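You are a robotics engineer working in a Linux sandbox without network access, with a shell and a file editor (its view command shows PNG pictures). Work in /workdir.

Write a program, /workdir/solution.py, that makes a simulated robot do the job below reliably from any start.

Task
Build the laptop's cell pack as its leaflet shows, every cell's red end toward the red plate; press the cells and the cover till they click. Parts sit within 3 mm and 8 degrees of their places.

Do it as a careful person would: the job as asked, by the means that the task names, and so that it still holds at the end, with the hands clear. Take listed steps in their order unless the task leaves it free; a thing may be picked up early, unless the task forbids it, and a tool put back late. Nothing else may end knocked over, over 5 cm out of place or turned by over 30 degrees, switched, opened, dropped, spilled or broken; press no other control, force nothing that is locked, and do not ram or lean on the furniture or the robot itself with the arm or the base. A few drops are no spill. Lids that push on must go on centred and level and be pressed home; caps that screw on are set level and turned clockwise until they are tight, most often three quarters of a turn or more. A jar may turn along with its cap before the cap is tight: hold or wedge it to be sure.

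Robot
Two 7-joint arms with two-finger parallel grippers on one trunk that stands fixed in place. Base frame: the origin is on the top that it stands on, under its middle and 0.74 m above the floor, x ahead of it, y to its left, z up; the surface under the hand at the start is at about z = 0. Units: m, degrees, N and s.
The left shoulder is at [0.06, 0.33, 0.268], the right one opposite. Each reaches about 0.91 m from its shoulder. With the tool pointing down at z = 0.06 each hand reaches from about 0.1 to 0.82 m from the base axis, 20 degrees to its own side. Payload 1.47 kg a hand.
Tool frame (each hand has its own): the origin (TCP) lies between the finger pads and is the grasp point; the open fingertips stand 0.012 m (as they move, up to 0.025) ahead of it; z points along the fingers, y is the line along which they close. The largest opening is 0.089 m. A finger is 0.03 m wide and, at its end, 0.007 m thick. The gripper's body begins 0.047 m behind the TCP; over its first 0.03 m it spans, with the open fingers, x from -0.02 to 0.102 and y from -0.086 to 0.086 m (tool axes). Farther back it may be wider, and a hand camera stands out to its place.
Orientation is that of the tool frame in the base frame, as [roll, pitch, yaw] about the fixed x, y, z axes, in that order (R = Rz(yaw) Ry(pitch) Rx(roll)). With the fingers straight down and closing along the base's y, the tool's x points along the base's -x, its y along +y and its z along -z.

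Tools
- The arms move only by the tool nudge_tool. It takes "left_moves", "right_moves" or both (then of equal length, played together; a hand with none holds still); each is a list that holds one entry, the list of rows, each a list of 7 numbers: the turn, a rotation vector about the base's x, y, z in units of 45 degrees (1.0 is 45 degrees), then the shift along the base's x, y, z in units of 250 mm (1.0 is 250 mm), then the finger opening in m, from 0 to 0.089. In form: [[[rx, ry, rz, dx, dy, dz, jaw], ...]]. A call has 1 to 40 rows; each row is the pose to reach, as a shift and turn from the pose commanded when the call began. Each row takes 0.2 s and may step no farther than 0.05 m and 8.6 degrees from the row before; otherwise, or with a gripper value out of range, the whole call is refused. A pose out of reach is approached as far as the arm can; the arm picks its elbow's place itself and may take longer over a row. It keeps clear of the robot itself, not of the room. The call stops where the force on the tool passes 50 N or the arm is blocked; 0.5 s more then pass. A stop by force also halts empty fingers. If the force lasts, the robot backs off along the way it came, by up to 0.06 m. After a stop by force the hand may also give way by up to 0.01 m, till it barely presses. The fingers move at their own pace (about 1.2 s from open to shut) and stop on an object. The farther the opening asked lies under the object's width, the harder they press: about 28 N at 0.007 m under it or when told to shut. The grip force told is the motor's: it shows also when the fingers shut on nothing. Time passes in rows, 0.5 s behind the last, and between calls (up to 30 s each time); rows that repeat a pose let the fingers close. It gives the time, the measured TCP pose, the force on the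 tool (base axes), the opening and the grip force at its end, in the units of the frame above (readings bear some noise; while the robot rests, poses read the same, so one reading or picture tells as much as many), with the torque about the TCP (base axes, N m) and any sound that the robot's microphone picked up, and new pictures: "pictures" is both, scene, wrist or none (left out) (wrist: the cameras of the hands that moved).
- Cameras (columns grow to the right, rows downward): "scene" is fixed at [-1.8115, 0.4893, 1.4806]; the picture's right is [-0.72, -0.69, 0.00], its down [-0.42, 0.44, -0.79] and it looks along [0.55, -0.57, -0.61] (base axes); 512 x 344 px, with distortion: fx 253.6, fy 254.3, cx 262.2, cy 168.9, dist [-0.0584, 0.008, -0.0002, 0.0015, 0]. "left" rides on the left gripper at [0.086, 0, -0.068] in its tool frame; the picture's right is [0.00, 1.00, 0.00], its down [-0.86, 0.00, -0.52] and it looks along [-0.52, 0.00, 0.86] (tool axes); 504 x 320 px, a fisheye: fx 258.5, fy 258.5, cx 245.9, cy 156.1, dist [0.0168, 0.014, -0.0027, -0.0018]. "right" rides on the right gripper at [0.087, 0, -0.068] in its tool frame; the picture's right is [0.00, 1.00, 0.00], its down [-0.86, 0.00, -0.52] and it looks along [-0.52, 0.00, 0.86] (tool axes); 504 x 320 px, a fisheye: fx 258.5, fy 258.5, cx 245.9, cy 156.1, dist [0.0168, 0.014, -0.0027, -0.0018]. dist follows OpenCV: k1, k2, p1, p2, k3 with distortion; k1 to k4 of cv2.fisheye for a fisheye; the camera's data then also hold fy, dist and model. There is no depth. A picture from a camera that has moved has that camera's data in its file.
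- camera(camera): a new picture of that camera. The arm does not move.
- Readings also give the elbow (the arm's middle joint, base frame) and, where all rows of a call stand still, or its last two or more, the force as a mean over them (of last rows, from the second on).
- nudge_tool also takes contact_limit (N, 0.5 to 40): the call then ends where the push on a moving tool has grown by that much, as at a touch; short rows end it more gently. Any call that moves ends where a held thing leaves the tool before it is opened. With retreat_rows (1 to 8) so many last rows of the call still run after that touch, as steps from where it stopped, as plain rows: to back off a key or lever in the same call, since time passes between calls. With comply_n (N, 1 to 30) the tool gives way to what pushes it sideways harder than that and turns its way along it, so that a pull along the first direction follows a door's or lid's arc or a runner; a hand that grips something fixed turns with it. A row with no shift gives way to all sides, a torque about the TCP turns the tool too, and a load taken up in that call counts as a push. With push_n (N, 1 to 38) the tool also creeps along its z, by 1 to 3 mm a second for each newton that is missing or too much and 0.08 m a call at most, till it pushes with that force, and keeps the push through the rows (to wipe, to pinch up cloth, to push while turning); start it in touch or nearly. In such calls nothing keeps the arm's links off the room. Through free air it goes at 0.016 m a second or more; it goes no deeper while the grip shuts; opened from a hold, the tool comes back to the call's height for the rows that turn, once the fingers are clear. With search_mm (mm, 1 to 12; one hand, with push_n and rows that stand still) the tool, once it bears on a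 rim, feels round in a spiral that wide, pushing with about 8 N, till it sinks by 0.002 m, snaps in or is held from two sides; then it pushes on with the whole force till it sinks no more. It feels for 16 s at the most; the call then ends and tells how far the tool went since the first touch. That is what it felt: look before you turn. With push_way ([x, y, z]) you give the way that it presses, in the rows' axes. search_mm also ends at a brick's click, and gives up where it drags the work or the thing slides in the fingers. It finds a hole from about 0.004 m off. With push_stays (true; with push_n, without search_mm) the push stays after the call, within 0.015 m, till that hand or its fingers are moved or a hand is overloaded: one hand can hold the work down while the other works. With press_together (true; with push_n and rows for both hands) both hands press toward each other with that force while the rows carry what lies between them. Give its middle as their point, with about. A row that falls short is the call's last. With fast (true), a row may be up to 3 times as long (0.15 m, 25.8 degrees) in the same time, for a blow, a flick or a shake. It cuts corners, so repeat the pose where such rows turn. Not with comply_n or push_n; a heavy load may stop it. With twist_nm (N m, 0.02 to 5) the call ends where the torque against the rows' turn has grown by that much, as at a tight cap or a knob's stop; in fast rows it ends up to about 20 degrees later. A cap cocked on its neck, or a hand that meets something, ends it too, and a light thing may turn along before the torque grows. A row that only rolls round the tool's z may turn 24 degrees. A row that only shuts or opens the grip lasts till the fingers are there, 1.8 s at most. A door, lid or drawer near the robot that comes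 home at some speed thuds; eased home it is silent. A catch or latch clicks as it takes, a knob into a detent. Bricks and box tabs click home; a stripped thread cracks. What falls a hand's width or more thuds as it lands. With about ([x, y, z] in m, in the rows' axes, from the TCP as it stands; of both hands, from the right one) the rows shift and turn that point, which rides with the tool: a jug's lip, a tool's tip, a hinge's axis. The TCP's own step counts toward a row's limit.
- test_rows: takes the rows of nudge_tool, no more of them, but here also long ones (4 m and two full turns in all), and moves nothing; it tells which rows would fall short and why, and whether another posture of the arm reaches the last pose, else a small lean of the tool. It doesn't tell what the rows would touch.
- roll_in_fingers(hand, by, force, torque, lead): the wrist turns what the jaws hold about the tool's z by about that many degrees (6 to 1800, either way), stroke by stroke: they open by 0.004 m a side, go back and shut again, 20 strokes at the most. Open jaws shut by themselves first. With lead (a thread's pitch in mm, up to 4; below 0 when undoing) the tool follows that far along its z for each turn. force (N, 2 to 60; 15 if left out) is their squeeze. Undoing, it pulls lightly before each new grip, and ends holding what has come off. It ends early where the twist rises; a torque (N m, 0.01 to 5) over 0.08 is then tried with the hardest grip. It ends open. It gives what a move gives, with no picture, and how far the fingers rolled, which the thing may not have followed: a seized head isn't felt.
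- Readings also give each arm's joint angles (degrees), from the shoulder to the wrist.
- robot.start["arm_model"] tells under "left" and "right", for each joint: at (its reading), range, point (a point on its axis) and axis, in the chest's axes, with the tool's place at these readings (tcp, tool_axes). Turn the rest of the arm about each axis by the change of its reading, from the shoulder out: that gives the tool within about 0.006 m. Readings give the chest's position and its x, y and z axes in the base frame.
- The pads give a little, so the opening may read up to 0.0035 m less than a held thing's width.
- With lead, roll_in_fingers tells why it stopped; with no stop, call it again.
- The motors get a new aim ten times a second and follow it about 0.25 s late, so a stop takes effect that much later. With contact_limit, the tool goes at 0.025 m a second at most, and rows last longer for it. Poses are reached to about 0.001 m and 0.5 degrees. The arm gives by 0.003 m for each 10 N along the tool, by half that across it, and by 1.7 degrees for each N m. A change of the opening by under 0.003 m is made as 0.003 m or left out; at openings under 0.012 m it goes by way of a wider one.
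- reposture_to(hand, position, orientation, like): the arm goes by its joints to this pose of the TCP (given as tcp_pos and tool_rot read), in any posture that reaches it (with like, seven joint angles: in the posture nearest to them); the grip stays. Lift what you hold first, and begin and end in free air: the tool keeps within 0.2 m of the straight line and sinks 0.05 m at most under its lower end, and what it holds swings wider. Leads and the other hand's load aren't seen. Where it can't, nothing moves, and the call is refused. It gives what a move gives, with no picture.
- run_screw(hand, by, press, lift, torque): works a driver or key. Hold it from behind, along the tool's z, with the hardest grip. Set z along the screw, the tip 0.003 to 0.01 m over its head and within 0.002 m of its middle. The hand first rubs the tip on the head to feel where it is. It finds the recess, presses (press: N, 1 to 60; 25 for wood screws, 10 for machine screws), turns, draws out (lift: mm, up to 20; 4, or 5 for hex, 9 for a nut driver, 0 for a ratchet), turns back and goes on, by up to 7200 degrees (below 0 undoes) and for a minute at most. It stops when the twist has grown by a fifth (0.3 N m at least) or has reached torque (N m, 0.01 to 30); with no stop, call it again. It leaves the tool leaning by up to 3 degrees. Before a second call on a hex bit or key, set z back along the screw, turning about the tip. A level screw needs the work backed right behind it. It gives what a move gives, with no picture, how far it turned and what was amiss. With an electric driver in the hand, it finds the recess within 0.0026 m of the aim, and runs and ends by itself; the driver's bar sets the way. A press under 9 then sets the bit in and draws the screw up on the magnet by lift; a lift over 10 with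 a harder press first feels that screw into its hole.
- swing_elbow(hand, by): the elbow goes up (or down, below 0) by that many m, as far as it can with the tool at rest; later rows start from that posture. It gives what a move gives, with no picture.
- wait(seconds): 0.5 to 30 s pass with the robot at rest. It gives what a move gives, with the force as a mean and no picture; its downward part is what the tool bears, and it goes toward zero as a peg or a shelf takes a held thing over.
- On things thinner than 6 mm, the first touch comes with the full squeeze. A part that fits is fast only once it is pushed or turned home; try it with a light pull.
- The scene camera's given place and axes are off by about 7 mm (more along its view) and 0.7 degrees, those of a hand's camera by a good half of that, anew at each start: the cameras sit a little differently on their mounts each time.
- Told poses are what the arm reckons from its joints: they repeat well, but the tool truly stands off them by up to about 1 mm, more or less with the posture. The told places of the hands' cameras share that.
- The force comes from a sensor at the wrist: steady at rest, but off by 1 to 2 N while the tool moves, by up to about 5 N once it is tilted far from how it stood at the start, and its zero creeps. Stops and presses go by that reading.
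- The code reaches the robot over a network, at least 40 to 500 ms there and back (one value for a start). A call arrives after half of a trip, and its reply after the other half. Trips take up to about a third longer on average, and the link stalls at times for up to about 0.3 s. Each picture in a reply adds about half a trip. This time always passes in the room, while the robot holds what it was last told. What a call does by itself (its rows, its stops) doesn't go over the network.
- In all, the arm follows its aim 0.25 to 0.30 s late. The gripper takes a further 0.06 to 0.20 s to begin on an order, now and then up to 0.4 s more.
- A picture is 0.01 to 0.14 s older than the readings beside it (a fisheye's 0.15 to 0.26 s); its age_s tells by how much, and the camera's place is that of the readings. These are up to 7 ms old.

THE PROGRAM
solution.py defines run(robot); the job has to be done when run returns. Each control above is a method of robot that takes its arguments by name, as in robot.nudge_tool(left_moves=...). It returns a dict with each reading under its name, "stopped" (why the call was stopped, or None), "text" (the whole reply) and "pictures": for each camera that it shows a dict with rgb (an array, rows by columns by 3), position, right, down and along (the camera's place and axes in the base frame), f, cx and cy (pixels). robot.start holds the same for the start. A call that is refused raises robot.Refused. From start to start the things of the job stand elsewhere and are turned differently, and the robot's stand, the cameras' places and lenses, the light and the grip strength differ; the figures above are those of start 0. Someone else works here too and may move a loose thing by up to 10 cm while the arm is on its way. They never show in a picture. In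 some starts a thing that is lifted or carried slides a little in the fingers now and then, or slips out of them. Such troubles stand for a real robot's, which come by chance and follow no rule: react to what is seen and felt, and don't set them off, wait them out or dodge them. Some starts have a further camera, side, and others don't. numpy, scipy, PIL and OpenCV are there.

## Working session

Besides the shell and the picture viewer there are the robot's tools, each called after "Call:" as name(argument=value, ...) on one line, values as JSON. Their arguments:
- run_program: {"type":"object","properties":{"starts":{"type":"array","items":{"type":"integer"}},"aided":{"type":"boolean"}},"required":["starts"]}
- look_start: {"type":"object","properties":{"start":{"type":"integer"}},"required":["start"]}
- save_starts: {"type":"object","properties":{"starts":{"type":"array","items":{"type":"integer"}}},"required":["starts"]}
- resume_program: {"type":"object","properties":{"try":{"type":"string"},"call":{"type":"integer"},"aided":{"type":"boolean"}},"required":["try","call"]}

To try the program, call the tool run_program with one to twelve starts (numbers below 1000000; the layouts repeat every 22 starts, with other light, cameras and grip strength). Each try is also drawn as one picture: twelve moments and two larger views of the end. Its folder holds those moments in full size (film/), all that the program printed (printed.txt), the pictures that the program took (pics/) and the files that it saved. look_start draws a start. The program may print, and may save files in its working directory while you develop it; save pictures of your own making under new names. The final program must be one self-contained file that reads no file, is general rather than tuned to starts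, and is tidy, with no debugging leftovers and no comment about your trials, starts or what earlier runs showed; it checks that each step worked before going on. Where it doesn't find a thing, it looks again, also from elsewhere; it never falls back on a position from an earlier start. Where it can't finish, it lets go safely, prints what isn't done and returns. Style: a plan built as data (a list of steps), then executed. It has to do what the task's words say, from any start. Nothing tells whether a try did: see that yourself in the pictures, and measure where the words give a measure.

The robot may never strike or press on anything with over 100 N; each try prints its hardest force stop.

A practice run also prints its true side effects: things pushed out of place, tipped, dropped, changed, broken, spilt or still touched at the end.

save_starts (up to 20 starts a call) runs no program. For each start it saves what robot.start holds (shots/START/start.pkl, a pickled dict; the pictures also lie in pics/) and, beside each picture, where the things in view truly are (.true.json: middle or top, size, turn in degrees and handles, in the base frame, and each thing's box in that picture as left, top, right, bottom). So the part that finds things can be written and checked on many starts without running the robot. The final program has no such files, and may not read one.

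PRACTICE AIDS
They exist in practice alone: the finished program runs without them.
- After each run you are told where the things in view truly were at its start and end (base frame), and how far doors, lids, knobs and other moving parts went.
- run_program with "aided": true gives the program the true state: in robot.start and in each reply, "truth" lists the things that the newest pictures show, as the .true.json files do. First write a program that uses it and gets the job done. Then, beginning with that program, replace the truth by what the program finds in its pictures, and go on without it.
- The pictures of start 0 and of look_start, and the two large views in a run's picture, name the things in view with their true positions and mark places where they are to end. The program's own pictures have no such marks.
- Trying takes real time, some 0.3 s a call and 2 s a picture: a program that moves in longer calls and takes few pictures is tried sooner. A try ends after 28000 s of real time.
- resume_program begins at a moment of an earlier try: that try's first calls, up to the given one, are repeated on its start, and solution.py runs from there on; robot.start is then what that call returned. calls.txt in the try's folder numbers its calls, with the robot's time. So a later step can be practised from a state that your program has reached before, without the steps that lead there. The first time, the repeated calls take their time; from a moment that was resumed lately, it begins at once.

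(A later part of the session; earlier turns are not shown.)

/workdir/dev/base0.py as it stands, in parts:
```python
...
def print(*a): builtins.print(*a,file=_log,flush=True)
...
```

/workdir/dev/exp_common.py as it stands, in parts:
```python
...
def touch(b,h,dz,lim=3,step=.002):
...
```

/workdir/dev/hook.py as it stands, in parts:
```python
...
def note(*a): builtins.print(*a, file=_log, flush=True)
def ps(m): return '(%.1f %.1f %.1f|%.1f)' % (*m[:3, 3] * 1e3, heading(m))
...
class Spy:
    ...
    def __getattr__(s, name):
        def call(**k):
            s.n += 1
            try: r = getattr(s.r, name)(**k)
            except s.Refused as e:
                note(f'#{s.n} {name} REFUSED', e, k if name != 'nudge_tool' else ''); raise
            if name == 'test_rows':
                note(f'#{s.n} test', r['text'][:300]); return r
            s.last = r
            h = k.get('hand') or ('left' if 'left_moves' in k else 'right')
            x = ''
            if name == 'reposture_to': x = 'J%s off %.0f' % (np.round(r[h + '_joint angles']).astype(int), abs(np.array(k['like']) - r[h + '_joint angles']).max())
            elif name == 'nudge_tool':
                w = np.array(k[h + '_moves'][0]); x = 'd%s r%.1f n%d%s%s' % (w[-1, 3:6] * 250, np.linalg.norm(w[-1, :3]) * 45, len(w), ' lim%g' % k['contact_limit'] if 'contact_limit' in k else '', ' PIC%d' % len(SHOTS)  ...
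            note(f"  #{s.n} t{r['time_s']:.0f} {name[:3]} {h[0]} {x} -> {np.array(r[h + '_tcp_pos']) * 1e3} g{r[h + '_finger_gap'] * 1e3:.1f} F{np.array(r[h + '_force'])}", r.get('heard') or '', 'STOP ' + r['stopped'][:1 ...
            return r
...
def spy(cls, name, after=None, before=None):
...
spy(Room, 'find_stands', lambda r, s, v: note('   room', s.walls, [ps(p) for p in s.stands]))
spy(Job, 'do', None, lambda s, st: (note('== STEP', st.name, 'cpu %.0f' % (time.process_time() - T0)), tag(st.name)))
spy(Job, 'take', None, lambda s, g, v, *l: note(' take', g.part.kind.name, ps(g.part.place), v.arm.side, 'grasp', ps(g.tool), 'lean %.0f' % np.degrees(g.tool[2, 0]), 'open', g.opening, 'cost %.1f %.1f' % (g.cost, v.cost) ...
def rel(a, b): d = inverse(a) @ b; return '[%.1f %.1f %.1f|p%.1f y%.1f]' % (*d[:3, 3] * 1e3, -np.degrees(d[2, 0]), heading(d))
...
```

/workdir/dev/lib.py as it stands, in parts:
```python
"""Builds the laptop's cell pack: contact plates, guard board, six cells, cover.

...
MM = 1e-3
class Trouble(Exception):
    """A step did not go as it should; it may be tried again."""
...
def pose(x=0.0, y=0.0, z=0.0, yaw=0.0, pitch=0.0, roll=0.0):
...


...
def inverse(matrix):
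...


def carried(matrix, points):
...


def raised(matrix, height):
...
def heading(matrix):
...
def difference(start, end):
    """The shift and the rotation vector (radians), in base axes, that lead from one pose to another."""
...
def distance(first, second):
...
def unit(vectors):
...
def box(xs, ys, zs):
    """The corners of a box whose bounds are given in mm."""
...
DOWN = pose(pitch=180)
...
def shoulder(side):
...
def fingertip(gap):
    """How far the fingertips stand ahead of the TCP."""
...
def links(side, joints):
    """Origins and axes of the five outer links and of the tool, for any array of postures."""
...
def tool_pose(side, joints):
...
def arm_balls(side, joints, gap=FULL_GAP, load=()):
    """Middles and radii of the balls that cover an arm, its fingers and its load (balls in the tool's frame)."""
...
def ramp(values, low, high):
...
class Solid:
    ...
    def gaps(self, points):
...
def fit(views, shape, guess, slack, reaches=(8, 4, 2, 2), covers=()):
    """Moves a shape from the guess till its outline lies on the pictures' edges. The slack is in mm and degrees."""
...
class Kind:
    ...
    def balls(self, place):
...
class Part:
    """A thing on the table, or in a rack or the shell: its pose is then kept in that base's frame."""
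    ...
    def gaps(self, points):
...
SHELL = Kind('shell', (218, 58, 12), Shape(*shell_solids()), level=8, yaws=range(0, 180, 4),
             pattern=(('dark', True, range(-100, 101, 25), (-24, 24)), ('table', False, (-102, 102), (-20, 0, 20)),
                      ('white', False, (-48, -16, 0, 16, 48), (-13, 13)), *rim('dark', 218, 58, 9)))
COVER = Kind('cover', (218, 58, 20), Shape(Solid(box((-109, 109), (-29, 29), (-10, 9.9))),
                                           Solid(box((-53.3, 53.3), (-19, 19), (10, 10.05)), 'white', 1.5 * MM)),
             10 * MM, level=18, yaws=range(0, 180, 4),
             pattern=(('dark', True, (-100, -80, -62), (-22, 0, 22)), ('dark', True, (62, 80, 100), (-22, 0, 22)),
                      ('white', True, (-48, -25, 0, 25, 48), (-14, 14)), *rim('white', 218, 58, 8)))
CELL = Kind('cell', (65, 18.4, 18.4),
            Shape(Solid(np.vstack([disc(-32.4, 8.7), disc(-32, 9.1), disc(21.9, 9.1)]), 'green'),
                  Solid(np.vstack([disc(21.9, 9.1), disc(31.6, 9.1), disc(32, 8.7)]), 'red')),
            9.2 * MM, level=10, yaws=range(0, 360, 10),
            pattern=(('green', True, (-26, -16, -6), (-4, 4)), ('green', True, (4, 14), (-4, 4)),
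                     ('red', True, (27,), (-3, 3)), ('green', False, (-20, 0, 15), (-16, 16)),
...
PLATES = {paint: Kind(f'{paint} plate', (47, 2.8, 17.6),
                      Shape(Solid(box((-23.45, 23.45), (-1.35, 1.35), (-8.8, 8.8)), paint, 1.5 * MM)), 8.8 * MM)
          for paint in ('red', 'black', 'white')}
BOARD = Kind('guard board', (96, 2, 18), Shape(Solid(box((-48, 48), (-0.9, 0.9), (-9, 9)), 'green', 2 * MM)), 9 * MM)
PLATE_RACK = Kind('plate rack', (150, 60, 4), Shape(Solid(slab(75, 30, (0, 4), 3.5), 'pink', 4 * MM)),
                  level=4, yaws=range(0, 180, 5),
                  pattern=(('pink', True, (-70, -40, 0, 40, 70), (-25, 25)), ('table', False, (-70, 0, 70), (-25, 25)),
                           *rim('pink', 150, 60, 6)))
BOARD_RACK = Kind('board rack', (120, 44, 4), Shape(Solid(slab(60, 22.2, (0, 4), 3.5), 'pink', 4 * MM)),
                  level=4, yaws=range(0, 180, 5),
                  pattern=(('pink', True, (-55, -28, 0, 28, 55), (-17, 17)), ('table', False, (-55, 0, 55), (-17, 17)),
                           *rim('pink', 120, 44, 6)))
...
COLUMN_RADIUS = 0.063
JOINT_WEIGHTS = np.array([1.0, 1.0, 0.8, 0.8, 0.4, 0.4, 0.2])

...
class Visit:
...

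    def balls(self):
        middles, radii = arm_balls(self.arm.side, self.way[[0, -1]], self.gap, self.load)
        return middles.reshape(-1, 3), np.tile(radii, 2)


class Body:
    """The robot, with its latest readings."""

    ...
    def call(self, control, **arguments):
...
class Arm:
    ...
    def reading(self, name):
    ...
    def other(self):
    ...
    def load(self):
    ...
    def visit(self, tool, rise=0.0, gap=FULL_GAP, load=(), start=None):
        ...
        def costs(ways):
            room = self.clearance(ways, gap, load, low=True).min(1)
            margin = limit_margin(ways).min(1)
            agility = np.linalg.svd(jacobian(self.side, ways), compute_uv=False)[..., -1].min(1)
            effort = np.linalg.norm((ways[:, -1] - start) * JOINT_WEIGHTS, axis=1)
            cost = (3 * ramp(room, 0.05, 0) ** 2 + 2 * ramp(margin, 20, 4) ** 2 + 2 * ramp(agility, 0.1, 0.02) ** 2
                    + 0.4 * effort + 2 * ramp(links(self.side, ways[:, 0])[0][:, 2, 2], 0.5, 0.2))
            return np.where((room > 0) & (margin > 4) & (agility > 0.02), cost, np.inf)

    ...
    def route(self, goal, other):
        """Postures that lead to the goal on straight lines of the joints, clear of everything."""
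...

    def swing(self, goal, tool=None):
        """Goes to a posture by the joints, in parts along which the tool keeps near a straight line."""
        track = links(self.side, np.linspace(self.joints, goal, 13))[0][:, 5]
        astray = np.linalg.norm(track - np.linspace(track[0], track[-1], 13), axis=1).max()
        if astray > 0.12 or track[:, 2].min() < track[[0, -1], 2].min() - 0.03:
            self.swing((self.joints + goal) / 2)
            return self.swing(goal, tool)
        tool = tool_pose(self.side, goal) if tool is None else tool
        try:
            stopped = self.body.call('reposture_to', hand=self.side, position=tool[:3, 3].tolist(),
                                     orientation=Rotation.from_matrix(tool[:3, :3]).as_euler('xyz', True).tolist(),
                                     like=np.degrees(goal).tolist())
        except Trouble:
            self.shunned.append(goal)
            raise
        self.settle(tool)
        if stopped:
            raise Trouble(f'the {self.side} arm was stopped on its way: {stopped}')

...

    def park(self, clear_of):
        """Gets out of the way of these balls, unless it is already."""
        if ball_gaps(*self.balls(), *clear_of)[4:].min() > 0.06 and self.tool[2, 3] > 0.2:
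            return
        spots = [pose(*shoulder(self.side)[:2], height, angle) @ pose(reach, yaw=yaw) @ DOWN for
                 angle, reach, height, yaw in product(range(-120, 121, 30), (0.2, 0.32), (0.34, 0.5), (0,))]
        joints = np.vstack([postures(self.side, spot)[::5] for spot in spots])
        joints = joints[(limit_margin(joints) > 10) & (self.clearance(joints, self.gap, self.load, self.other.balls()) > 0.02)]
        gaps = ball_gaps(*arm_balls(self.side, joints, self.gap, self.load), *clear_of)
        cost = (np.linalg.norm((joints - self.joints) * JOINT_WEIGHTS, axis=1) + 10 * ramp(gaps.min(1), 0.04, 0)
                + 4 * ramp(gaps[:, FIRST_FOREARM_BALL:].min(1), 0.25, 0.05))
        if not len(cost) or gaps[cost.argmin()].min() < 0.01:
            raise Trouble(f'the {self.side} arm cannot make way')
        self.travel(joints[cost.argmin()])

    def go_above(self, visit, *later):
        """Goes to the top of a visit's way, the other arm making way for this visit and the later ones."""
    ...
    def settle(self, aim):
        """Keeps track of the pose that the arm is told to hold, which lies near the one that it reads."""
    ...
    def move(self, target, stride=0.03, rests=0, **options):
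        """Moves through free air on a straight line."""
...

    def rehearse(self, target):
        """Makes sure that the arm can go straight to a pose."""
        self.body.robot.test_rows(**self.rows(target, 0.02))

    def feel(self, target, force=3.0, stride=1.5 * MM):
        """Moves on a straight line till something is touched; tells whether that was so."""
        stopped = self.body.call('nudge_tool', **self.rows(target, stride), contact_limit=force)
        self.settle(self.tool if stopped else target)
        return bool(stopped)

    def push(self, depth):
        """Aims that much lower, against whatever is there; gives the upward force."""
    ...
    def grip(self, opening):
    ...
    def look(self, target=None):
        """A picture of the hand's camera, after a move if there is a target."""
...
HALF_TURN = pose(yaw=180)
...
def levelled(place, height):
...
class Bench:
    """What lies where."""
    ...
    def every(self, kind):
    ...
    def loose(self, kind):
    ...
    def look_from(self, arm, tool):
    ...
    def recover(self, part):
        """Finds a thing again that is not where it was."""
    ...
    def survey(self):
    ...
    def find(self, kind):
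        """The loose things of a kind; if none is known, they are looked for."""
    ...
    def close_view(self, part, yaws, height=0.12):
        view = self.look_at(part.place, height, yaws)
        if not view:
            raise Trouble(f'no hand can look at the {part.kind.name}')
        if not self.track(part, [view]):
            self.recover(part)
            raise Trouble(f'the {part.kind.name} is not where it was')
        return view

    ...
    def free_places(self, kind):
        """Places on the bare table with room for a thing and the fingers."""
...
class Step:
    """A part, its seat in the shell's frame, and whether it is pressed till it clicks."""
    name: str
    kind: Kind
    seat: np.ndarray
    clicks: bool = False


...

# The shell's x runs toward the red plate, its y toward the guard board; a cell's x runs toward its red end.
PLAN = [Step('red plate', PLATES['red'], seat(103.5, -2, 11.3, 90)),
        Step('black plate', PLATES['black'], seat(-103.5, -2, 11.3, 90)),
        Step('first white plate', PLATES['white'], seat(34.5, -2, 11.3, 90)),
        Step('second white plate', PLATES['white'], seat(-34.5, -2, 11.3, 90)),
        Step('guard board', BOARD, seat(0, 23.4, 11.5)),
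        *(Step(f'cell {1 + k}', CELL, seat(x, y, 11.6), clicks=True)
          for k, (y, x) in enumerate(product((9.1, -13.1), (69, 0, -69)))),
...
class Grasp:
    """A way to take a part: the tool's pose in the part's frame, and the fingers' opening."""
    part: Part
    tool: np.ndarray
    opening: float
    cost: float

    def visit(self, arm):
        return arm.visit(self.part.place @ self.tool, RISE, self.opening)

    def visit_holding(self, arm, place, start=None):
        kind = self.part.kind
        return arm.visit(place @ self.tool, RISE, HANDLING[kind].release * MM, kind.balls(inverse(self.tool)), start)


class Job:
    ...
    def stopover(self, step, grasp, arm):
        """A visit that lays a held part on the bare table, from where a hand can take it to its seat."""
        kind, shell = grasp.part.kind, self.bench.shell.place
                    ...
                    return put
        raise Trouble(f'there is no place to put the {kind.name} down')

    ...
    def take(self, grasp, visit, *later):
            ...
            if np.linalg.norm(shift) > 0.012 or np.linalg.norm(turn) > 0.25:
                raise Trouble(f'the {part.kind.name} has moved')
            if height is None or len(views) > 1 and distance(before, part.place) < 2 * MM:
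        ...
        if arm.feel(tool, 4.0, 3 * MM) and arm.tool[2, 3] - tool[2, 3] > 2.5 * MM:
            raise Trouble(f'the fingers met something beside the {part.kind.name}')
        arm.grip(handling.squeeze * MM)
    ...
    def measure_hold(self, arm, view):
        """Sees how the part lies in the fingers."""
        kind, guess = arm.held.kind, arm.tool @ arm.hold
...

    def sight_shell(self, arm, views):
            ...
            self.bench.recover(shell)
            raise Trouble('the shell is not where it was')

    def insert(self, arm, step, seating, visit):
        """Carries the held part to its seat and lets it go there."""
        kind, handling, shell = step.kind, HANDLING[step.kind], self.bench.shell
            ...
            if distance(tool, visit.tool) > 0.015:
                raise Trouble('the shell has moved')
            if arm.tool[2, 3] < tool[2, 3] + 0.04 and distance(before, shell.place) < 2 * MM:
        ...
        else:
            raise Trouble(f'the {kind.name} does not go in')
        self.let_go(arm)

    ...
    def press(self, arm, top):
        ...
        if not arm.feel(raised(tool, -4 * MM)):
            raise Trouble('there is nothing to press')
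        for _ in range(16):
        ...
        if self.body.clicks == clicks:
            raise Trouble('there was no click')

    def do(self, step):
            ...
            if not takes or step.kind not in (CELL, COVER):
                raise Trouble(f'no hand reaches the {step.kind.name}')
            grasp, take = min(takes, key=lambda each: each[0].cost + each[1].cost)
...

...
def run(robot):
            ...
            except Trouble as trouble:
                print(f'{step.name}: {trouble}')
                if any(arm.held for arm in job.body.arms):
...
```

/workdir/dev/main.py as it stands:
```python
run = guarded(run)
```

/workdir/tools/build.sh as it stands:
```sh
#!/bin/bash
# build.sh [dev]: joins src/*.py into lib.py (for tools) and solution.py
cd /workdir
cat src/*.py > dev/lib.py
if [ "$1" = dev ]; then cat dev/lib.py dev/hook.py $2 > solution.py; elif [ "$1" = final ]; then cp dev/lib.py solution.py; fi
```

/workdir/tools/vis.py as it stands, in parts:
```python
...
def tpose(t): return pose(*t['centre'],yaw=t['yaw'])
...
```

```bash
cd /workdir && python3 - <<'EOF'
import re
p='src/g_motion.py'; s=open(p).read()
a=s.index("    def swing(self"); b=s.index("    def park(self")
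s=s[:a]+'''    def reposture(self, goal, tool):
        """Tells whether the robot found a way to the posture."""
        try:
            stopped = self.body.call('reposture_to', hand=self.side, position=tool[:3, 3].tolist(),
                                     orientation=Rotation.from_matrix(tool[:3, :3]).as_euler('xyz', True).tolist(),
                                     like=np.degrees(goal).tolist())
        except Trouble:
            return False
        self.settle(tool)
        if stopped:
            raise Trouble(f'the {self.side} arm was stopped on its way: {stopped}')
        return True

    def swing(self, goal, tool=None):
        """Goes to a posture by the joints, in parts that the robot keeps to; tells whether it did."""
        track = links(self.side, np.linspace(self.joints, goal, 13))[0][:, 5]
        astray = np.linalg.norm(track - np.linspace(track[0], track[-1], 13), axis=1).max()
        stride = np.degrees(abs(goal - self.joints)[:6].max())
        short = stride < 50 and astray < 0.12 and track[:, 2].min() > track[[0, -1], 2].min() - 0.03
        if short and self.reposture(goal, tool_pose(self.side, goal) if tool is None else tool):
            return np.degrees(abs(goal - self.joints).max()) < 15
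        return stride > 6 and self.swing((self.joints + goal) / 2) and self.swing(goal, tool)

    def travel(self, goal, tool=None):
        for _ in range(3):
            *stops, _ = self.route(goal, self.other.balls())
            if all(self.swing(stop) for stop in stops) and self.swing(goal, tool):
                return
        self.shunned.append(goal)
        raise Trouble(f'the {self.side} arm does not get to its posture')

'''+s[b:]
s=s.replace('''                    + 0.4 * effort + 2 * ramp(links(self.side, ways[:, 0])[0][:, 2, 2], 0.5, 0.2))''','''                    + 2 * ramp(links(self.side, ways[:, 0])[0][:, 2, 2], 0.5, 0.2) + 2.5 * ramp(ways[:, 0, 5], 0.4, 0)
                    + 0.4 * effort)''')
s=s.replace("JOINT_WEIGHTS = np.array([1.0, 1.0, 0.8, 0.8, 0.4, 0.4, 0.2])","JOINT_WEIGHTS = np.array([1.0, 1.0, 0.8, 0.8, 0.5, 0.5, 0.2])")
a=s.index("    def rehearse(self"); b=s.index("    def feel(self")
s=s[:a]+s[b:]
open(p,'w').write(s)
EOF
cat > src/i_job.py <<'EOF'
# ---------------------------------------------------------------- the job

@dataclass
class Handling:
    """How a kind of part is held and put in; in mm and degrees."""
    openings: tuple   # of the fingers as they come down
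    squeeze: float    # the opening asked to hold it
    release: float    # the opening that lets it go
    bite: float       # how far the fingertips reach below its middle
    offsets: tuple    # where along its length it may be held
    leans: tuple      # how the hand may lean along it and across it
    drop: float       # how far above its seat it is let go


UPRIGHT = ((0, 0),)
CELL_LEANS = tuple(product((0, 20, -20, 40, -40), (0, 20, -20)))
HANDLING = {**{kind: Handling((18,), 0, 13, -2.7, (0,), UPRIGHT, 0) for kind in PLATES.values()},
            BOARD: Handling((20,), 0, 13, -3.5, (0,), UPRIGHT, 0),
            CELL: Handling((36, 27), 8, 23, 4, (0, -10, 10, -20, 20), CELL_LEANS, 14),
            COVER: Handling((76, 68), 45, 68, 2.8, (0, -15, 15), ((0, 0), (20, 0), (-20, 0)), 0)}
RISE = 0.07
PRESS_LIMIT = 46.0
TRIES = 10


@dataclass(eq=False)
class Step:
    """A part, its seat in the shell's frame, and whether it is pressed till it clicks."""
    name: str
    kind: Kind
    seat: np.ndarray
    clicks: bool = False


def seat(x, y, z, yaw=0):
    return pose(x * MM, y * MM, z * MM, yaw)


# The shell's x runs toward the red plate, its y toward the guard board; a cell's x runs toward its red end.
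PLAN = [Step('red plate', PLATES['red'], seat(103.5, -2, 11.3, 90)),
        Step('black plate', PLATES['black'], seat(-103.5, -2, 11.3, 90)),
        Step('first white plate', PLATES['white'], seat(34.5, -2, 11.3, 90)),
        Step('second white plate', PLATES['white'], seat(-34.5, -2, 11.3, 90)),
        Step('guard board', BOARD, seat(0, 23.4, 11.5)),
        *(Step(f'cell {1 + k}', CELL, seat(x, y, 11.6), clicks=True)
          for k, (y, x) in enumerate(product((9.1, -13.1), (69, 0, -69)))),
        Step('cover', COVER, seat(0, 0, 15.5), clicks=True)]


@dataclass
class Grasp:
    """A way to take a part: the tool's pose in the part's frame, and the fingers' opening."""
    part: Part
    tool: np.ndarray
    opening: float
    cost: float

    def visit(self, arm):
        return arm.visit(self.part.place @ self.tool, RISE, self.opening)


def gripped(hold):
    """A part's pose in the tool's frame once the fingers have shut on it and squared it."""
    along, across = unit(hold[:3, 0] * [1, 0, 1]), np.array([0, np.sign(hold[1, 1]), 0])
    squared = np.eye(4)
    squared[:3] = np.column_stack([along, across, np.cross(along, across), hold[:3, 3] * [1, 0, 1]])
    return squared


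def finger_points(opening, tip):
    """Points on the ends of both fingers, in the tool's frame."""
    return np.vstack([box(range(-15, 16, 5), way * (opening / 2 + np.array([0, thick / 2, thick])), [tip / MM - back])
                      for way in (1, -1) for thick, back in ((7, 0), (12, 14))])


class Job:
    def __init__(self, robot):
        self.body = Body(robot)
        self.bench = Bench(self.body)
        self.placed = {}

    @property
    def carrier(self):
        return next((arm for arm in self.body.arms if arm.held), None)

    # -- choosing

    def grasps(self, part):
        handling = HANDLING[part.kind]
        others = [other for other in self.bench.parts if other not in (part, part.base)
                  and other.kind not in (PLATE_RACK, BOARD_RACK) and distance(other.place, part.place) < 0.2]
        tip = fingertip(part.kind.size[1] * MM)
        for flip, offset, lean in product((0, 180), handling.offsets, handling.leans):
            choices = []
            for k, opening in enumerate(handling.openings):
                fingers = finger_points(opening, tip)
                tool = pose(offset * MM, 0, 0, flip, *lean) @ pose(z=tip - handling.bite * MM) @ DOWN
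                sunk = max(1.5 * MM - part.kind.height - carried(tool, fingers)[:, 2].min(), 0)
                tool = tool @ pose(z=sunk / tool[2, 2])
                room = min((other.gaps(carried(part.place @ tool, fingers)).min() for other in others), default=1.0)
                cost = (0.5 * k + 8 * ramp(room, 4 * MM, -4 * MM) ** 2 + abs(offset) / 12 + np.abs(lean).sum() / 10
                        + sunk / MM / 2 + sum(4 * np.allclose(tool, failed, atol=2 * MM) for failed in part.failures))
                choices.append(Grasp(part, tool, opening * MM, cost + len(part.failures)))
            yield min(choices, key=lambda grasp: grasp.cost)

    def visit_holding(self, arm, kind, hold, place, start=None):
        return arm.visit(place @ inverse(hold), RISE, HANDLING[kind].release * MM, kind.balls(hold), start)

    def way_in(self, step, arm, hold, start=None):
        """The visit that takes a held part to its seat, and its pose there: some parts fit either way round."""
        if hold[2, 2] > -0.9:
            return None, None
        for seating in [step.seat] + ([] if step.kind in (CELL, BOARD) else [step.seat @ HALF_TURN]):
            place = raised(self.bench.shell.place @ seating, HANDLING[step.kind].drop * MM)
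            put = self.visit_holding(arm, step.kind, hold, place, start)
            if put:
                put.cost += 0 if seating is step.seat else 8
                return put, seating
        return None, None

    def choose(self, step, parts, direct):
        """The best grasp and its visits. A direct one lets the same hand put the part in."""
        best, least = None, np.inf
        grasps = sorted((grasp for part in parts for grasp in self.grasps(part)), key=lambda grasp: grasp.cost)
        for grasp, arm in product(grasps, self.body.arms):
            visits = [grasp.visit(arm) if grasp.cost < least - 0.5 else None]
            if direct and visits[0] and grasp.cost + visits[0].cost < least:
                visits.append(self.way_in(step, arm, gripped(inverse(grasp.tool)), visits[0].way[-1])[0])
            if all(visits) and grasp.cost + sum(visit.cost for visit in visits) < least:
                best, least = (grasp, *visits), grasp.cost + sum(visit.cost for visit in visits)
        return best, least

    def stopover(self, step, arm):
        """A visit that lays the held part on the bare table, from where a hand can take it to its seat."""
        kind, shell = step.kind, self.bench.shell.place
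        points = self.bench.free_places(kind)
        handy = np.array([0.33, 0.5 * (shell[1, 3] + shoulder(arm.side)[1] / 3), 0])
        for point in points[np.argsort(np.linalg.norm(points - handy, axis=1))][:90:3]:
            for turn in (0, 180, 90, 270):
                place = pose(*point[:2], kind.height, heading(shell) + turn)
                put = self.visit_holding(arm, kind, arm.hold, place)
                if put and put.cost < 5 and self.choose(step, [Part(kind, place)], True)[1] < 8:
                    return put
        raise Trouble(f'there is no place to put the {kind.name} down')

    # -- handling

    def take(self, grasp, visit, *later):
        arm, part, handling = visit.arm, grasp.part, HANDLING[grasp.part.kind]
        arm.go_above(visit, *later)
        arm.grip(grasp.opening)
        views = [arm.look()]
        for height in (0.032, 0.032, None):
            before = part.place
            if not self.bench.track(part, views[-2:]) and not self.bench.track(part, views[-1:]):
                self.bench.recover(part)
                raise Trouble(f'the {part.kind.name} is not where it was')
            tool = part.place @ grasp.tool
            shift, turn = difference(visit.tool, tool)
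            if np.linalg.norm(shift) > 0.012 or np.linalg.norm(turn) > 0.25:
                raise Trouble(f'the {part.kind.name} has moved')
            if height is None or len(views) > 1 and distance(before, part.place) < 2 * MM:
                break
            part.failures.append(grasp.tool)
            views.append(arm.look(raised(tool, height)))
            part.failures.pop()
        part.failures.append(grasp.tool)
        arm.move(raised(tool, 0.02))
        if arm.feel(tool, 4.0, 3 * MM) and arm.tool[2, 3] - tool[2, 3] > 2.5 * MM:
            raise Trouble(f'the fingers met something beside the {part.kind.name}')
        arm.grip(handling.squeeze * MM)
        if not arm.grips(part.kind):
            arm.grip(grasp.opening)
            raise Trouble(f'the {part.kind.name} is not between the fingers')
        arm.held, arm.hold = part, gripped(inverse(arm.tool) @ part.place)
        part.failures.clear()
        arm.move(raised(arm.aim, 0.015), 5 * MM)
        arm.move(raised(tool, RISE))

    def check_grip(self, arm):
        if not arm.grips(arm.held.kind):
            raise Trouble(f'the {arm.held.kind.name} has slipped out')

    def measure_hold(self, arm, view):
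        """Sees how the part lies in the fingers."""
        kind, guess = arm.held.kind, arm.tool @ arm.hold
        found = fit([view], kind.shape, guess, (3, 1, 1, 0, 2, 1), (6, 3, 2, 2))
        return found

    def sight_shell(self, arm, views):
        shell = self.bench.shell
        if not self.bench.track(shell, views, arm.covers):
            self.bench.recover(shell)
            raise Trouble('the shell is not where it was')

    def insert(self, arm, visit, seating):
        """Carries the held part to its seat and lets it go there."""
        kind, shell = arm.held.kind, self.bench.shell
        handling = HANDLING[kind]
        if kind is COVER:
            for way in (1, -1):
                view = self.bench.look_from(arm, raised(visit.hover, 0.01) @ pose(y=way * 0.11))
                if view:
                    self.sight_shell(arm, [view])
        arm.go_above(visit)
        view = arm.look()
        for _ in range(3):
            self.check_grip(arm)
            self.measure_hold(arm, view)
            before = shell.place
            if kind is not COVER:
                self.sight_shell(arm, [view])
            tool = raised(shell.place @ seating, handling.drop * MM) @ inverse(arm.hold)
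            if distance(tool, visit.tool) > 0.015:
                raise Trouble('the shell has moved')
            if arm.tool[2, 3] < tool[2, 3] + 0.04 and distance(before, shell.place) < 2 * MM:
                break
            view = arm.look(raised(tool, 0.035))
        clear = (22.5 + kind.size[2] / 2) * MM - (tool @ arm.hold)[2, 3]
        for x, y in ((0, 0), (1, 0), (-1, 0), (0, 1), (0, -1), (2, 0), (-2, 0)):
            target = tool @ pose(x * MM, y * MM)
            arm.move(raised(target, clear), 0.015, 1)
            arm.feel(raised(target, 0.0 if handling.drop else -2 * MM))
            self.check_grip(arm)
            if arm.tool[2, 3] - target[2, 3] < 2 * MM:
                break
            arm.move(raised(arm.aim, clear + target[2, 3] - arm.tool[2, 3]))
        else:
            raise Trouble(f'the {kind.name} does not go in')
        self.let_go(arm)

    def let_go(self, arm):
        part = arm.held
        part.base = None
        part.place, arm.held = arm.tool @ arm.hold, None
        arm.grip(HANDLING[part.kind].release * MM)

    def lay_down(self, arm, visit):
        arm.go_above(visit)
        arm.move(raised(visit.tool, 0.025))
        arm.feel(raised(visit.tool, -2 * MM), stride=3 * MM)
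        self.let_go(arm)
        arm.move(visit.hover)

    def check_seated(self, arm, part, seating):
        view = arm.look(raised(arm.aim, 0.035))
        shell = self.bench.shell
        if part.kind is COVER:
            found = fit([view], COVER.shape, shell.place @ seating, (5, 5, 2, 0, 2, 3))
        else:
            self.bench.track(shell, [view], [(part.kind.shape, shell.place @ seating)])
            found = fit([view], part.kind.shape, shell.place @ seating, (2, 2, 2, 0, 5, 3), (4, 2, 2),
                        [(SHELL.shape, shell.place)])
        return found

    def reach_over(self, part, height):
        """Brings shut fingers straight above a part's middle, unless some are there; gives the arm and the touch."""
        touches = [raised(part.place, height + fingertip(0.0)) @ pose(yaw=yaw) @ DOWN for yaw in (0, 180)]
        for arm, tool in product(self.body.arms, touches):
            shift, turn = difference(arm.tool, tool)
            if np.linalg.norm(shift[:2]) < 0.03 and np.linalg.norm(turn) < 0.1:
                arm.grip(0.0)
                return arm, tool
        visits = [arm.visit(tool, RISE, 0.0) for arm, tool in product(self.body.arms, touches)]
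        if not any(visits):
            raise Trouble(f'no hand can press the {part.kind.name}')
        visit = min(filter(None, visits), key=lambda visit: visit.cost)
        visit.arm.go_above(visit)
        visit.arm.grip(0.0)
        return visit.arm, visit.tool

    def press(self, part):
        """Presses straight down on a part, harder and harder, till it clicks."""
        clicks = self.body.clicks
        arm, tool = self.reach_over(part, part.kind.size[2] * MM / 2)
        arm.move(raised(tool, 6 * MM), rests=2)
        idle = arm.reading('force')[2]
        if not arm.feel(raised(tool, -4 * MM)):
            raise Trouble('there is nothing to press')
        for _ in range(16):
            if self.body.clicks > clicks or arm.push(1.2 * MM) - idle > PRESS_LIMIT:
                break
        arm.move(raised(tool, 0.01), 5 * MM)
        arm.move(raised(tool, 0.06))
        if self.body.clicks == clicks:
            raise Trouble('there was no click')

    # -- the steps

    def advance(self, step):
        """Takes a step further from where it stands; tells whether it is done."""
        if step not in self.placed:
            if not self.carrier:
                parts = self.bench.find(step.kind)
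                way = self.choose(step, parts, True)[0] or self.choose(step, parts, False)[0]
                if not way:
                    raise Trouble(f'no hand reaches the {step.kind.name}')
                self.take(*way)
            arm, part = self.carrier, self.carrier.held
            put, seating = self.way_in(step, arm, arm.hold)
            if not put:
                self.lay_down(arm, self.stopover(step, arm))
                return False
            self.insert(arm, put, seating)
            self.check_seated(arm, part, seating)
            self.bench.seat(part, seating)
            self.placed[step] = part
            if not step.clicks:
                arm.move(raised(arm.aim, 0.035))
        if step.clicks:
            self.press(self.placed[step])
        return True

    def back_off(self):
        """Gets the hands up after some trouble, and looks for what has slipped out of them."""
        for arm in self.body.arms:
            if arm.held:
                arm.grip(arm.jaw)
            lost = arm.held if arm.held and not arm.grips(arm.held.kind) else None
            if lost:
                self.let_go(arm)
            if arm.tool[2, 3] < 0.09:
                arm.move(raised(arm.aim, 0.1 - arm.tool[2, 3]))
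            if lost:
                self.bench.recover(lost)

    def carry_out(self, step):
        troubled = False
        for _ in range(TRIES):
            try:
                if troubled:
                    self.back_off()
                if self.advance(step):
                    return True
            except Trouble as trouble:
                print(f'{step.name}: {trouble}')
                troubled = True
        return False


def run(robot):
    job = Job(robot)
    job.bench.survey()
    for step in PLAN:
        if not job.carry_out(step):
            print('not done:', step.name)
            return
    print('done')


EOF
python3 - <<'EOF'
p='/workdir/src/g_motion.py'; s=open(p).read()
s=s.replace('''    def balls(self):
        return arm_balls(self.side, self.joints, self.gap, self.load)
''','''    def balls(self):
        return arm_balls(self.side, self.joints, self.gap, self.load)

    def grips(self, kind):
        width = kind.size[1] * MM
        return abs(self.gap - width) < min(3 * MM, 0.6 * width)
''')
open(p,'w').write(s)
p='/workdir/dev/hook.py'; s=open(p).read()
s=s.replace("spy(Job, 'do', None,","spy(Job, 'advance', None,")
s=s.replace("'lean %.0f' % np.degrees(g.tool[2, 0])","'lean %.0f %.0f' % tuple(np.degrees(g.tool[2, :2]))").replace("'open', g.opening,","'open %.0f' % (g.opening * 1e3),")
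s=s.replace("note(f'#{s.n} {name} REFUSED', e, k if name != 'nudge_tool' else ''); raise","note(f'#{s.n} {name} REFUSED', e, np.round(k['like']) if 'like' in k else ''); raise")
s=s.replace("""r.get('heard') or '', 'STOP ' + r['stopped'][:110] if r['stopped'] else '')""","""r.get('heard') or '', 'STOP ' + r['stopped'][:150] if r['stopped'] else '')
            if r['stopped'] and 'as much as was asked' not in r['stopped']: note('!! STOP', s.n, r['stopped'][:200])""")
open(p,'w').write(s)
EOF
cat > tools/feas.py <<'EOF'
import sys; sys.path.insert(0,'/workdir/tools')
from vis import *
import lib
class Fake:
    class Refused(Exception): pass
    def __init__(s,S): s.start=pickle.load(open(f'/workdir/shots/{S}/start.pkl','rb'))
def world(S):
    T=pickle.load(open(f'/workdir/tmp/truth{S}.pkl','rb')); T=T['things'] if isinstance(T,dict) else T
    job=Job(Fake(S)); b=job.bench; room=job.body.room; room.stands=[]; room.walls=np.array([.77,.58])
    for t in T:
        n=t['name']
        if 'centre' not in t: continue
        m=tpose(t)
        if 'shell' in n: b.parts.append(Part(SHELL,levelled(m,0)))
        elif 'cover' in n: b.parts.append(Part(COVER,m))
        elif 'lithium' in n: b.parts.append(Part(CELL,m))
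        elif 'guard' in n: b.parts.append(Part(BOARD,m))
        elif 'contact' in n: b.parts.append(Part(PLATES[n.split()[0]],m@pose(yaw=90)))
        elif 'leaflet' in n or 'chart' in n: room.stands.append(levelled(m,0)@pose(y=-.0965))
    room.walls[1]=max(.58,max(p.place[1,3] for p in b.parts)+.15)
    return job,T
if __name__=='__main__':
  for S in map(int,sys.argv[1:]) if sys.argv[1:] else range(22):
    job,T=world(S); b=job.bench; out=[]; t0=time.time()
    if not b.shell: print(S,'no shell'); continue
    for step in PLAN:
        parts=b.loose(step.kind)
        if not parts: out.append('-'); continue
        way,c=job.choose(step,parts,True); tag=''
        if not way: way,c=job.choose(step,parts,False); tag='*'
        if not way: out.append('NONE'); continue
        g=way[0]; lean=np.degrees(g.tool[2,:2])
        out.append('%s%s%.1f%s'%(tag,way[1].arm.side[0],c,'' if abs(lean).max()<1 else '<%.0f,%.0f>'%tuple(lean)))
        b.seat(g.part,step.seat)
    print(S,ps(b.shell.place),'cover %.0f'%((heading(b.every(COVER)[0].place)*0)) if 0 else '',' '.join(out),'%.0fs'%(time.time()-t0),flush=True)
EOF
tools/build.sh dev dev/main.py; python3 tools/feas.py
```

```text
0 (269.0 11.0 0.0|-93.0)  l1.0 l1.0 l0.9 l1.4 r1.0 l0.9 r0.8 r0.8 l1.2 l5.7 l6.6<-20,0> r0.7 4s
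1 (275.0 -31.0 0.0|-97.0)  l0.9 r0.9 l0.9 r0.8 r1.0 l0.8 r0.8 r1.0 l1.2 l3.5 r4.2 l0.7 4s
2 (213.0 350.0 0.0|-98.0)  l5.5 l4.2 l6.5 l5.3 r2.7 r1.6 r3.2 l4.4 r3.8 l6.4 l5.7 r4.4 10s
3 (164.0 32.0 0.0|-114.0)  l1.7 r1.5 l1.2 l1.7 r1.0 r1.6 l1.2 r1.4 r3.5 l1.7 l4.6<20,0> r1.3 6s
4 (257.0 334.0 0.0|-81.0)  l2.6 l4.2 l4.2 l4.9 r2.9 r1.4 r3.8 l4.2 l4.7 l7.0<20,0> l8.7<-20,0> r4.2<20,0> 10s
5 (303.0 -94.0 0.0|-97.0)  l0.9 l0.5 l0.4 l1.4 r0.8 l0.8 l1.0 r1.1 r1.7 r2.4 l5.0 l0.8 3s
6 (197.0 356.0 0.0|-100.0)  l6.8 l4.3 l8.0 - r3.0 r2.9 r3.9 l4.7 r6.8 l8.7 l6.3<20,0> r8.4 15s
7 (292.0 -88.0 0.0|-62.0)  l1.2 r1.1 l0.8 l0.9 r0.6 l0.7 r0.9 l1.1 r3.6 l3.9 l6.6<-0,20> l1.1 4s
8 (269.0 316.0 0.0|-86.0)  l2.2 l2.9 l3.3 l4.3 r2.1 r2.3 l3.2 l3.3 l3.7 r8.3 l11.3<-0,-20> r4.1<20,0> 10s
9 (254.0 -62.0 0.0|-93.0)  l1.1 r0.9 l0.5 l1.2 r0.9 l0.9 r1.0 l1.1 l1.7 l2.6 l4.4 l0.7 4s
10 (442.0 -153.0 0.0|92.0)  l0.6 r1.1 r0.8 r1.3 r1.0 l0.8 r0.8 r1.1 l0.9 r1.7 r4.7 r1.1 4s
11 (267.0 -54.0 0.0|-92.0)  l1.0 r0.9 l0.6 l0.9 r1.0 l0.7 l0.9 r1.2 l2.0 l2.1 r4.9 l0.7 5s
12 (267.0 -83.0 0.0|-89.0)  l1.0 l0.9 l0.9 l1.0 r0.8 l0.8 l1.0 r1.3 l1.9 r2.4 r2.7 l2.5 4s
13 (220.0 342.0 0.0|-76.0)  l4.3 l5.1 l5.0 l6.0 r2.8 r1.6 r3.7 l5.1 r2.4 l7.2 l8.7 r4.3<20,0> 13s
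14 (148.0 23.0 0.0|83.0)  r1.4 l1.4 r1.0 l1.9 r3.0 r0.9 l1.8 r2.2 r1.0 l1.3 l3.5 l2.8 6s
15 (218.0 10.0 0.0|82.0)  l1.6 l1.2 r1.3 l1.4 r1.2 r1.0 l2.0 r1.9 r2.2 r2.6 r4.3 r1.2 5s
16 (162.0 14.0 0.0|-48.0)  l1.1 r2.1 r1.3 l1.4 r1.3 r1.0 r1.2 r2.5 l1.2 l1.8 l5.9 r1.5 6s
17 (269.0 -82.0 0.0|-92.0)  l0.9 l0.6 l0.4 l0.8 r0.9 l1.2 r1.1 r1.7 r2.7 r2.7 r2.9 l0.7 5s
18 (262.0 330.0 0.0|-90.0)  l3.1 l3.0 l4.1 l4.6 r2.5 r2.0 l3.5 l2.8 r2.9 l5.1 l12.5<-0,-20> r4.1<20,0> 10s
19 (266.0 -129.0 0.0|-88.0)  l1.4 l0.7 l0.6 l0.9 r0.7 l0.8 l1.0 r1.2 r3.1 r2.3 l8.2<-20,0> l0.6 5s
20 (212.0 -88.0 0.0|-108.0)  l0.8 l0.7 l0.5 l0.9 r0.8 l0.8 l0.9 r0.9 l1.2 r1.3 l4.6 l0.7 4s
21 (243.0 -75.0 0.0|103.0)  l1.5 l1.2 l0.8 l1.0 r1.0 l1.7 r1.4 r2.1 r2.6 r3.3 l7.2<-0,20> l1.0 5s
```

Call:
run_program(starts=[17,0,2], aided=true)

```text
start 17: the program ran to its end; ended at 605 s after 338 calls; force stops 0; side effects: none; picture: runs/019_start17/film.png
truly, at the start (base frame, m): lower battery shell middle [0.269, -0.082, 0.006], turned -92.0 degrees; black contact plate middle [0.402, 0.12, 0.014], turned -94.0 degrees; white contact plate middle [0.408, 0.2, 0.014], turned -94.0 degrees; white contact plate middle [0.4, 0.08, 0.014], turned -94.0 degrees; red contact plate middle [0.405, 0.16, 0.014], turned -94.0 degrees; green guard board middle [0.351, -0.308, 0.014], turned -96.0 degrees; green lithium cell middle [0.225, 0.291, 0.009], turned 100.0 degrees; green lithium cell middle [0.281, 0.311, 0.009], turned 120.0 degrees; green lithium cell middle [0.154, 0.094, 0.013], turned 172.0 degrees; green lithium cell middle [0.442, -0.16, 0.009], turned 74.0 degrees; green lithium cell middle [0.162, -0.015, 0.009], turned 48.0 degrees; green lithium cell middle [0.506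, -0.256, 0.009], turned 93.0 degrees; battery cover middle [0.363, -0.086, 0.01], turned -91.0 degrees; pink plate rack middle [0.404, 0.14, 0.006], turned -94.0 degrees; battery leaflet middle [0.632, 0.032, 0.133], turned -101.0 degrees; pink board rack middle [0.351, -0.308, 0.006], turned -96.0 degrees
truly, at the end (base frame, m): lower battery shell middle [0.269, -0.081, 0.006], turned -92.0 degrees; black contact plate middle [0.272, 0.023, 0.011], turned -92.0 degrees; white contact plate middle [0.268, -0.046, 0.011], turned -93.0 degrees; white contact plate middle [0.266, -0.115, 0.011], turned -93.0 degrees; red contact plate middle [0.264, -0.184, 0.011], turned -91.0 degrees; green guard board middle [0.293, -0.082, 0.012], turned -92.0 degrees; green lithium cell middle [0.254, -0.149, 0.012], turned -92.0 degrees; green lithium cell middle [0.257, -0.08, 0.012], turned -92.0 degrees; green lithium cell middle [0.281, -0.012, 0.012], turned -92.0 degrees; green lithium cell middle [0.259, -0.011, 0.012], turned -92.0 degrees; green lithium cell middle [0.276, -0.15, 0.012], turned -92.0 degrees; green lithium cell middle [0.279, -0.081, 0.012], turned -92.0 degrees; battery cover middle [0.269, -0.081, 0.015], turned 88.0 degrees; pink cell rest middle [0.258, -0.29, 0.004], turned -90.0 degrees; pink cell rest middle [0.209, 0.143, 0.004], turned -89.0 degrees; pink board rack middle [0.351, -0.308, 0.006], turned -96.0 degrees
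cover: the cover is not where it was
done

start 0: the program ran to its end; ended at 386 s after 185 calls; force stops 0; side effects: none; picture: runs/019_start0/film.png
truly, at the start (base frame, m): lower battery shell middle [0.269, 0.011, 0.006], turned -93.0 degrees; black contact plate middle [0.363, 0.212, 0.014], turned -90.0 degrees; white contact plate middle [0.363, 0.292, 0.014], turned -90.0 degrees; white contact plate middle [0.363, 0.172, 0.014], turned -90.0 degrees; red contact plate middle [0.363, 0.252, 0.014], turned -90.0 degrees; green guard board middle [0.327, -0.215, 0.014], turned -58.0 degrees; green lithium cell middle [0.536, 0.34, 0.009], turned -125.0 degrees; green lithium cell middle [0.151, 0.108, 0.009], turned 179.0 degrees; green lithium cell middle [0.453, 0.134, 0.009], turned -39.0 degrees; green lithium cell middle [0.091, -0.215, 0.009], turned -35.0 degrees; green lithium cell middle [0.119, -0.254, 0.009], turned 2.0 degrees; green lithium cell middle [0.466, -0.062, 0.009], turned -98.0 degrees; battery cover middle [0.359, 0.026, 0.01], turned -87.0 degrees; battery leaflet middle [0.633, 0.036, 0.133], turned -87.0 degrees; pink board rack middle [0.327, -0.215, 0.006], turned -58.0 degrees; pink plate rack middle [0.363, 0.232, 0.006], turned -90.0 degrees
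truly, at the end (base frame, m): lower battery shell middle [0.268, 0.012, 0.006], turned -94.0 degrees; black contact plate middle [0.274, 0.115, 0.011], turned -94.0 degrees; white contact plate middle [0.268, 0.046, 0.011], turned -94.0 degrees; white contact plate middle [0.264, -0.023, 0.011], turned -93.0 degrees; red contact plate middle [0.26, -0.091, 0.011], turned -93.0 degrees; green guard board middle [0.327, -0.215, 0.014], turned -58.0 degrees; green lithium cell middle [0.151, 0.108, 0.009], turned 179.0 degrees; green lithium cell middle [0.453, 0.134, 0.009], turned -39.0 degrees; green lithium cell middle [0.091, -0.215, 0.009], turned -35.0 degrees; green lithium cell middle [0.119, -0.254, 0.009], turned 2.0 degrees; green lithium cell middle [0.466, -0.062, 0.009], turned -98.0 degrees; battery cover middle [0.359, 0.026, 0.01], turned -87.0 degrees; pink board rack middle [0.327, -0.215, 0.006], turned -58.0 degrees; letter y keycap middle [0.326, -0.352, 0.006], turned 80.0 degrees; letter m keycap middle [0.274, -0.352, 0.006], turned -105.0 degrees; letter r keycap middle [0.222, -0.352, 0.006], turned -78.0 degrees
guard board: no guard board was found
guard board: no guard board was found
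guard board: no guard board was found
guard board: no guard board was found
guard board: no guard board was found
guard board: no guard board was found
guard board: no guard board was found
guard board: no guard board was found
guard board: no guard board was found
guard board: no guard board was found
not done: guard board

start 2: the program ran to its end; ended at 1011 s after 714 calls; force stops 0; side effects: pack cover is still touched; picture: runs/019_start2/film.png
truly, at the start (base frame, m): lower battery shell middle [0.213, 0.35, 0.006], turned -98.0 degrees; black contact plate middle [0.358, 0.498, 0.014], turned -87.0 degrees; white contact plate middle [0.354, 0.578, 0.014], turned -87.0 degrees; white contact plate middle [0.36, 0.458, 0.014], turned -87.0 degrees; red contact plate middle [0.356, 0.538, 0.014], turned -87.0 degrees; green guard board middle [0.354, 0.102, 0.014], turned -98.0 degrees; green lithium cell middle [0.17, 0.54, 0.009], turned -18.0 degrees; green lithium cell middle [0.457, 0.525, 0.009], turned -18.0 degrees; green lithium cell middle [0.481, 0.331, 0.009], turned -65.0 degrees; green lithium cell middle [0.337, 0.224, 0.009], turned 17.0 degrees; green lithium cell middle [0.143, 0.151, 0.009], turned -124.0 degrees; green lithium cell middle [0.226, 0.229, 0.009], turned -5.0 degrees; battery cover middle [0.466, 0.07, 0.01], turned -94.0 degrees; pink plate rack middle [0.357, 0.518, 0.006], turned -87.0 degrees; pink cell rest middle [0.258, 0.55, 0.004], turned -90.0 degrees; pink board rack middle [0.354, 0.102, 0.006], turned -98.0 degrees
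truly, at the end (base frame, m): lower battery shell middle [0.213, 0.351, 0.006], turned -99.0 degrees; black contact plate middle [0.228, 0.453, 0.011], turned -99.0 degrees; white contact plate middle [0.216, 0.385, 0.011], turned -100.0 degrees; white contact plate middle [0.205, 0.317, 0.011], turned -99.0 degrees; red contact plate middle [0.194, 0.249, 0.011], turned -99.0 degrees; green guard board middle [0.236, 0.347, 0.012], turned -99.0 degrees; green lithium cell middle [0.2, 0.353, 0.012], turned -99.0 degrees; green lithium cell middle [0.233, 0.417, 0.012], turned -99.0 degrees; green lithium cell middle [0.211, 0.421, 0.012], turned -99.0 degrees; green lithium cell middle [0.222, 0.349, 0.012], turned -99.0 degrees; green lithium cell middle [0.211, 0.281, 0.012], turned -100.0 degrees; green lithium cell middle [0.189, 0.285, 0.012], turned -99.0 degrees; battery cover middle [0.21, 0.351, 0.032], turned 80.0 degrees; pink cell rest middle [0.258, 0.55, 0.004], turned -90.0 degrees; pink plate rack middle [0.358, 0.516, 0.006], turned -88.0 degrees; pink cell rest middle [0.263, 0.109, 0.004], turned -90.0 degrees
cell 4: the fingers met something beside the cell
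cover: the cover does not go in
cover: the cover does not go in
cover: the cover does not go in
cover: the cover does not go in
cover: the cover does not go in
cover: the cover does not go in
cover: the cover does not go in
cover: the cover does not go in
cover: the cover does not go in
cover: the cover does not go in
not done: cover
```

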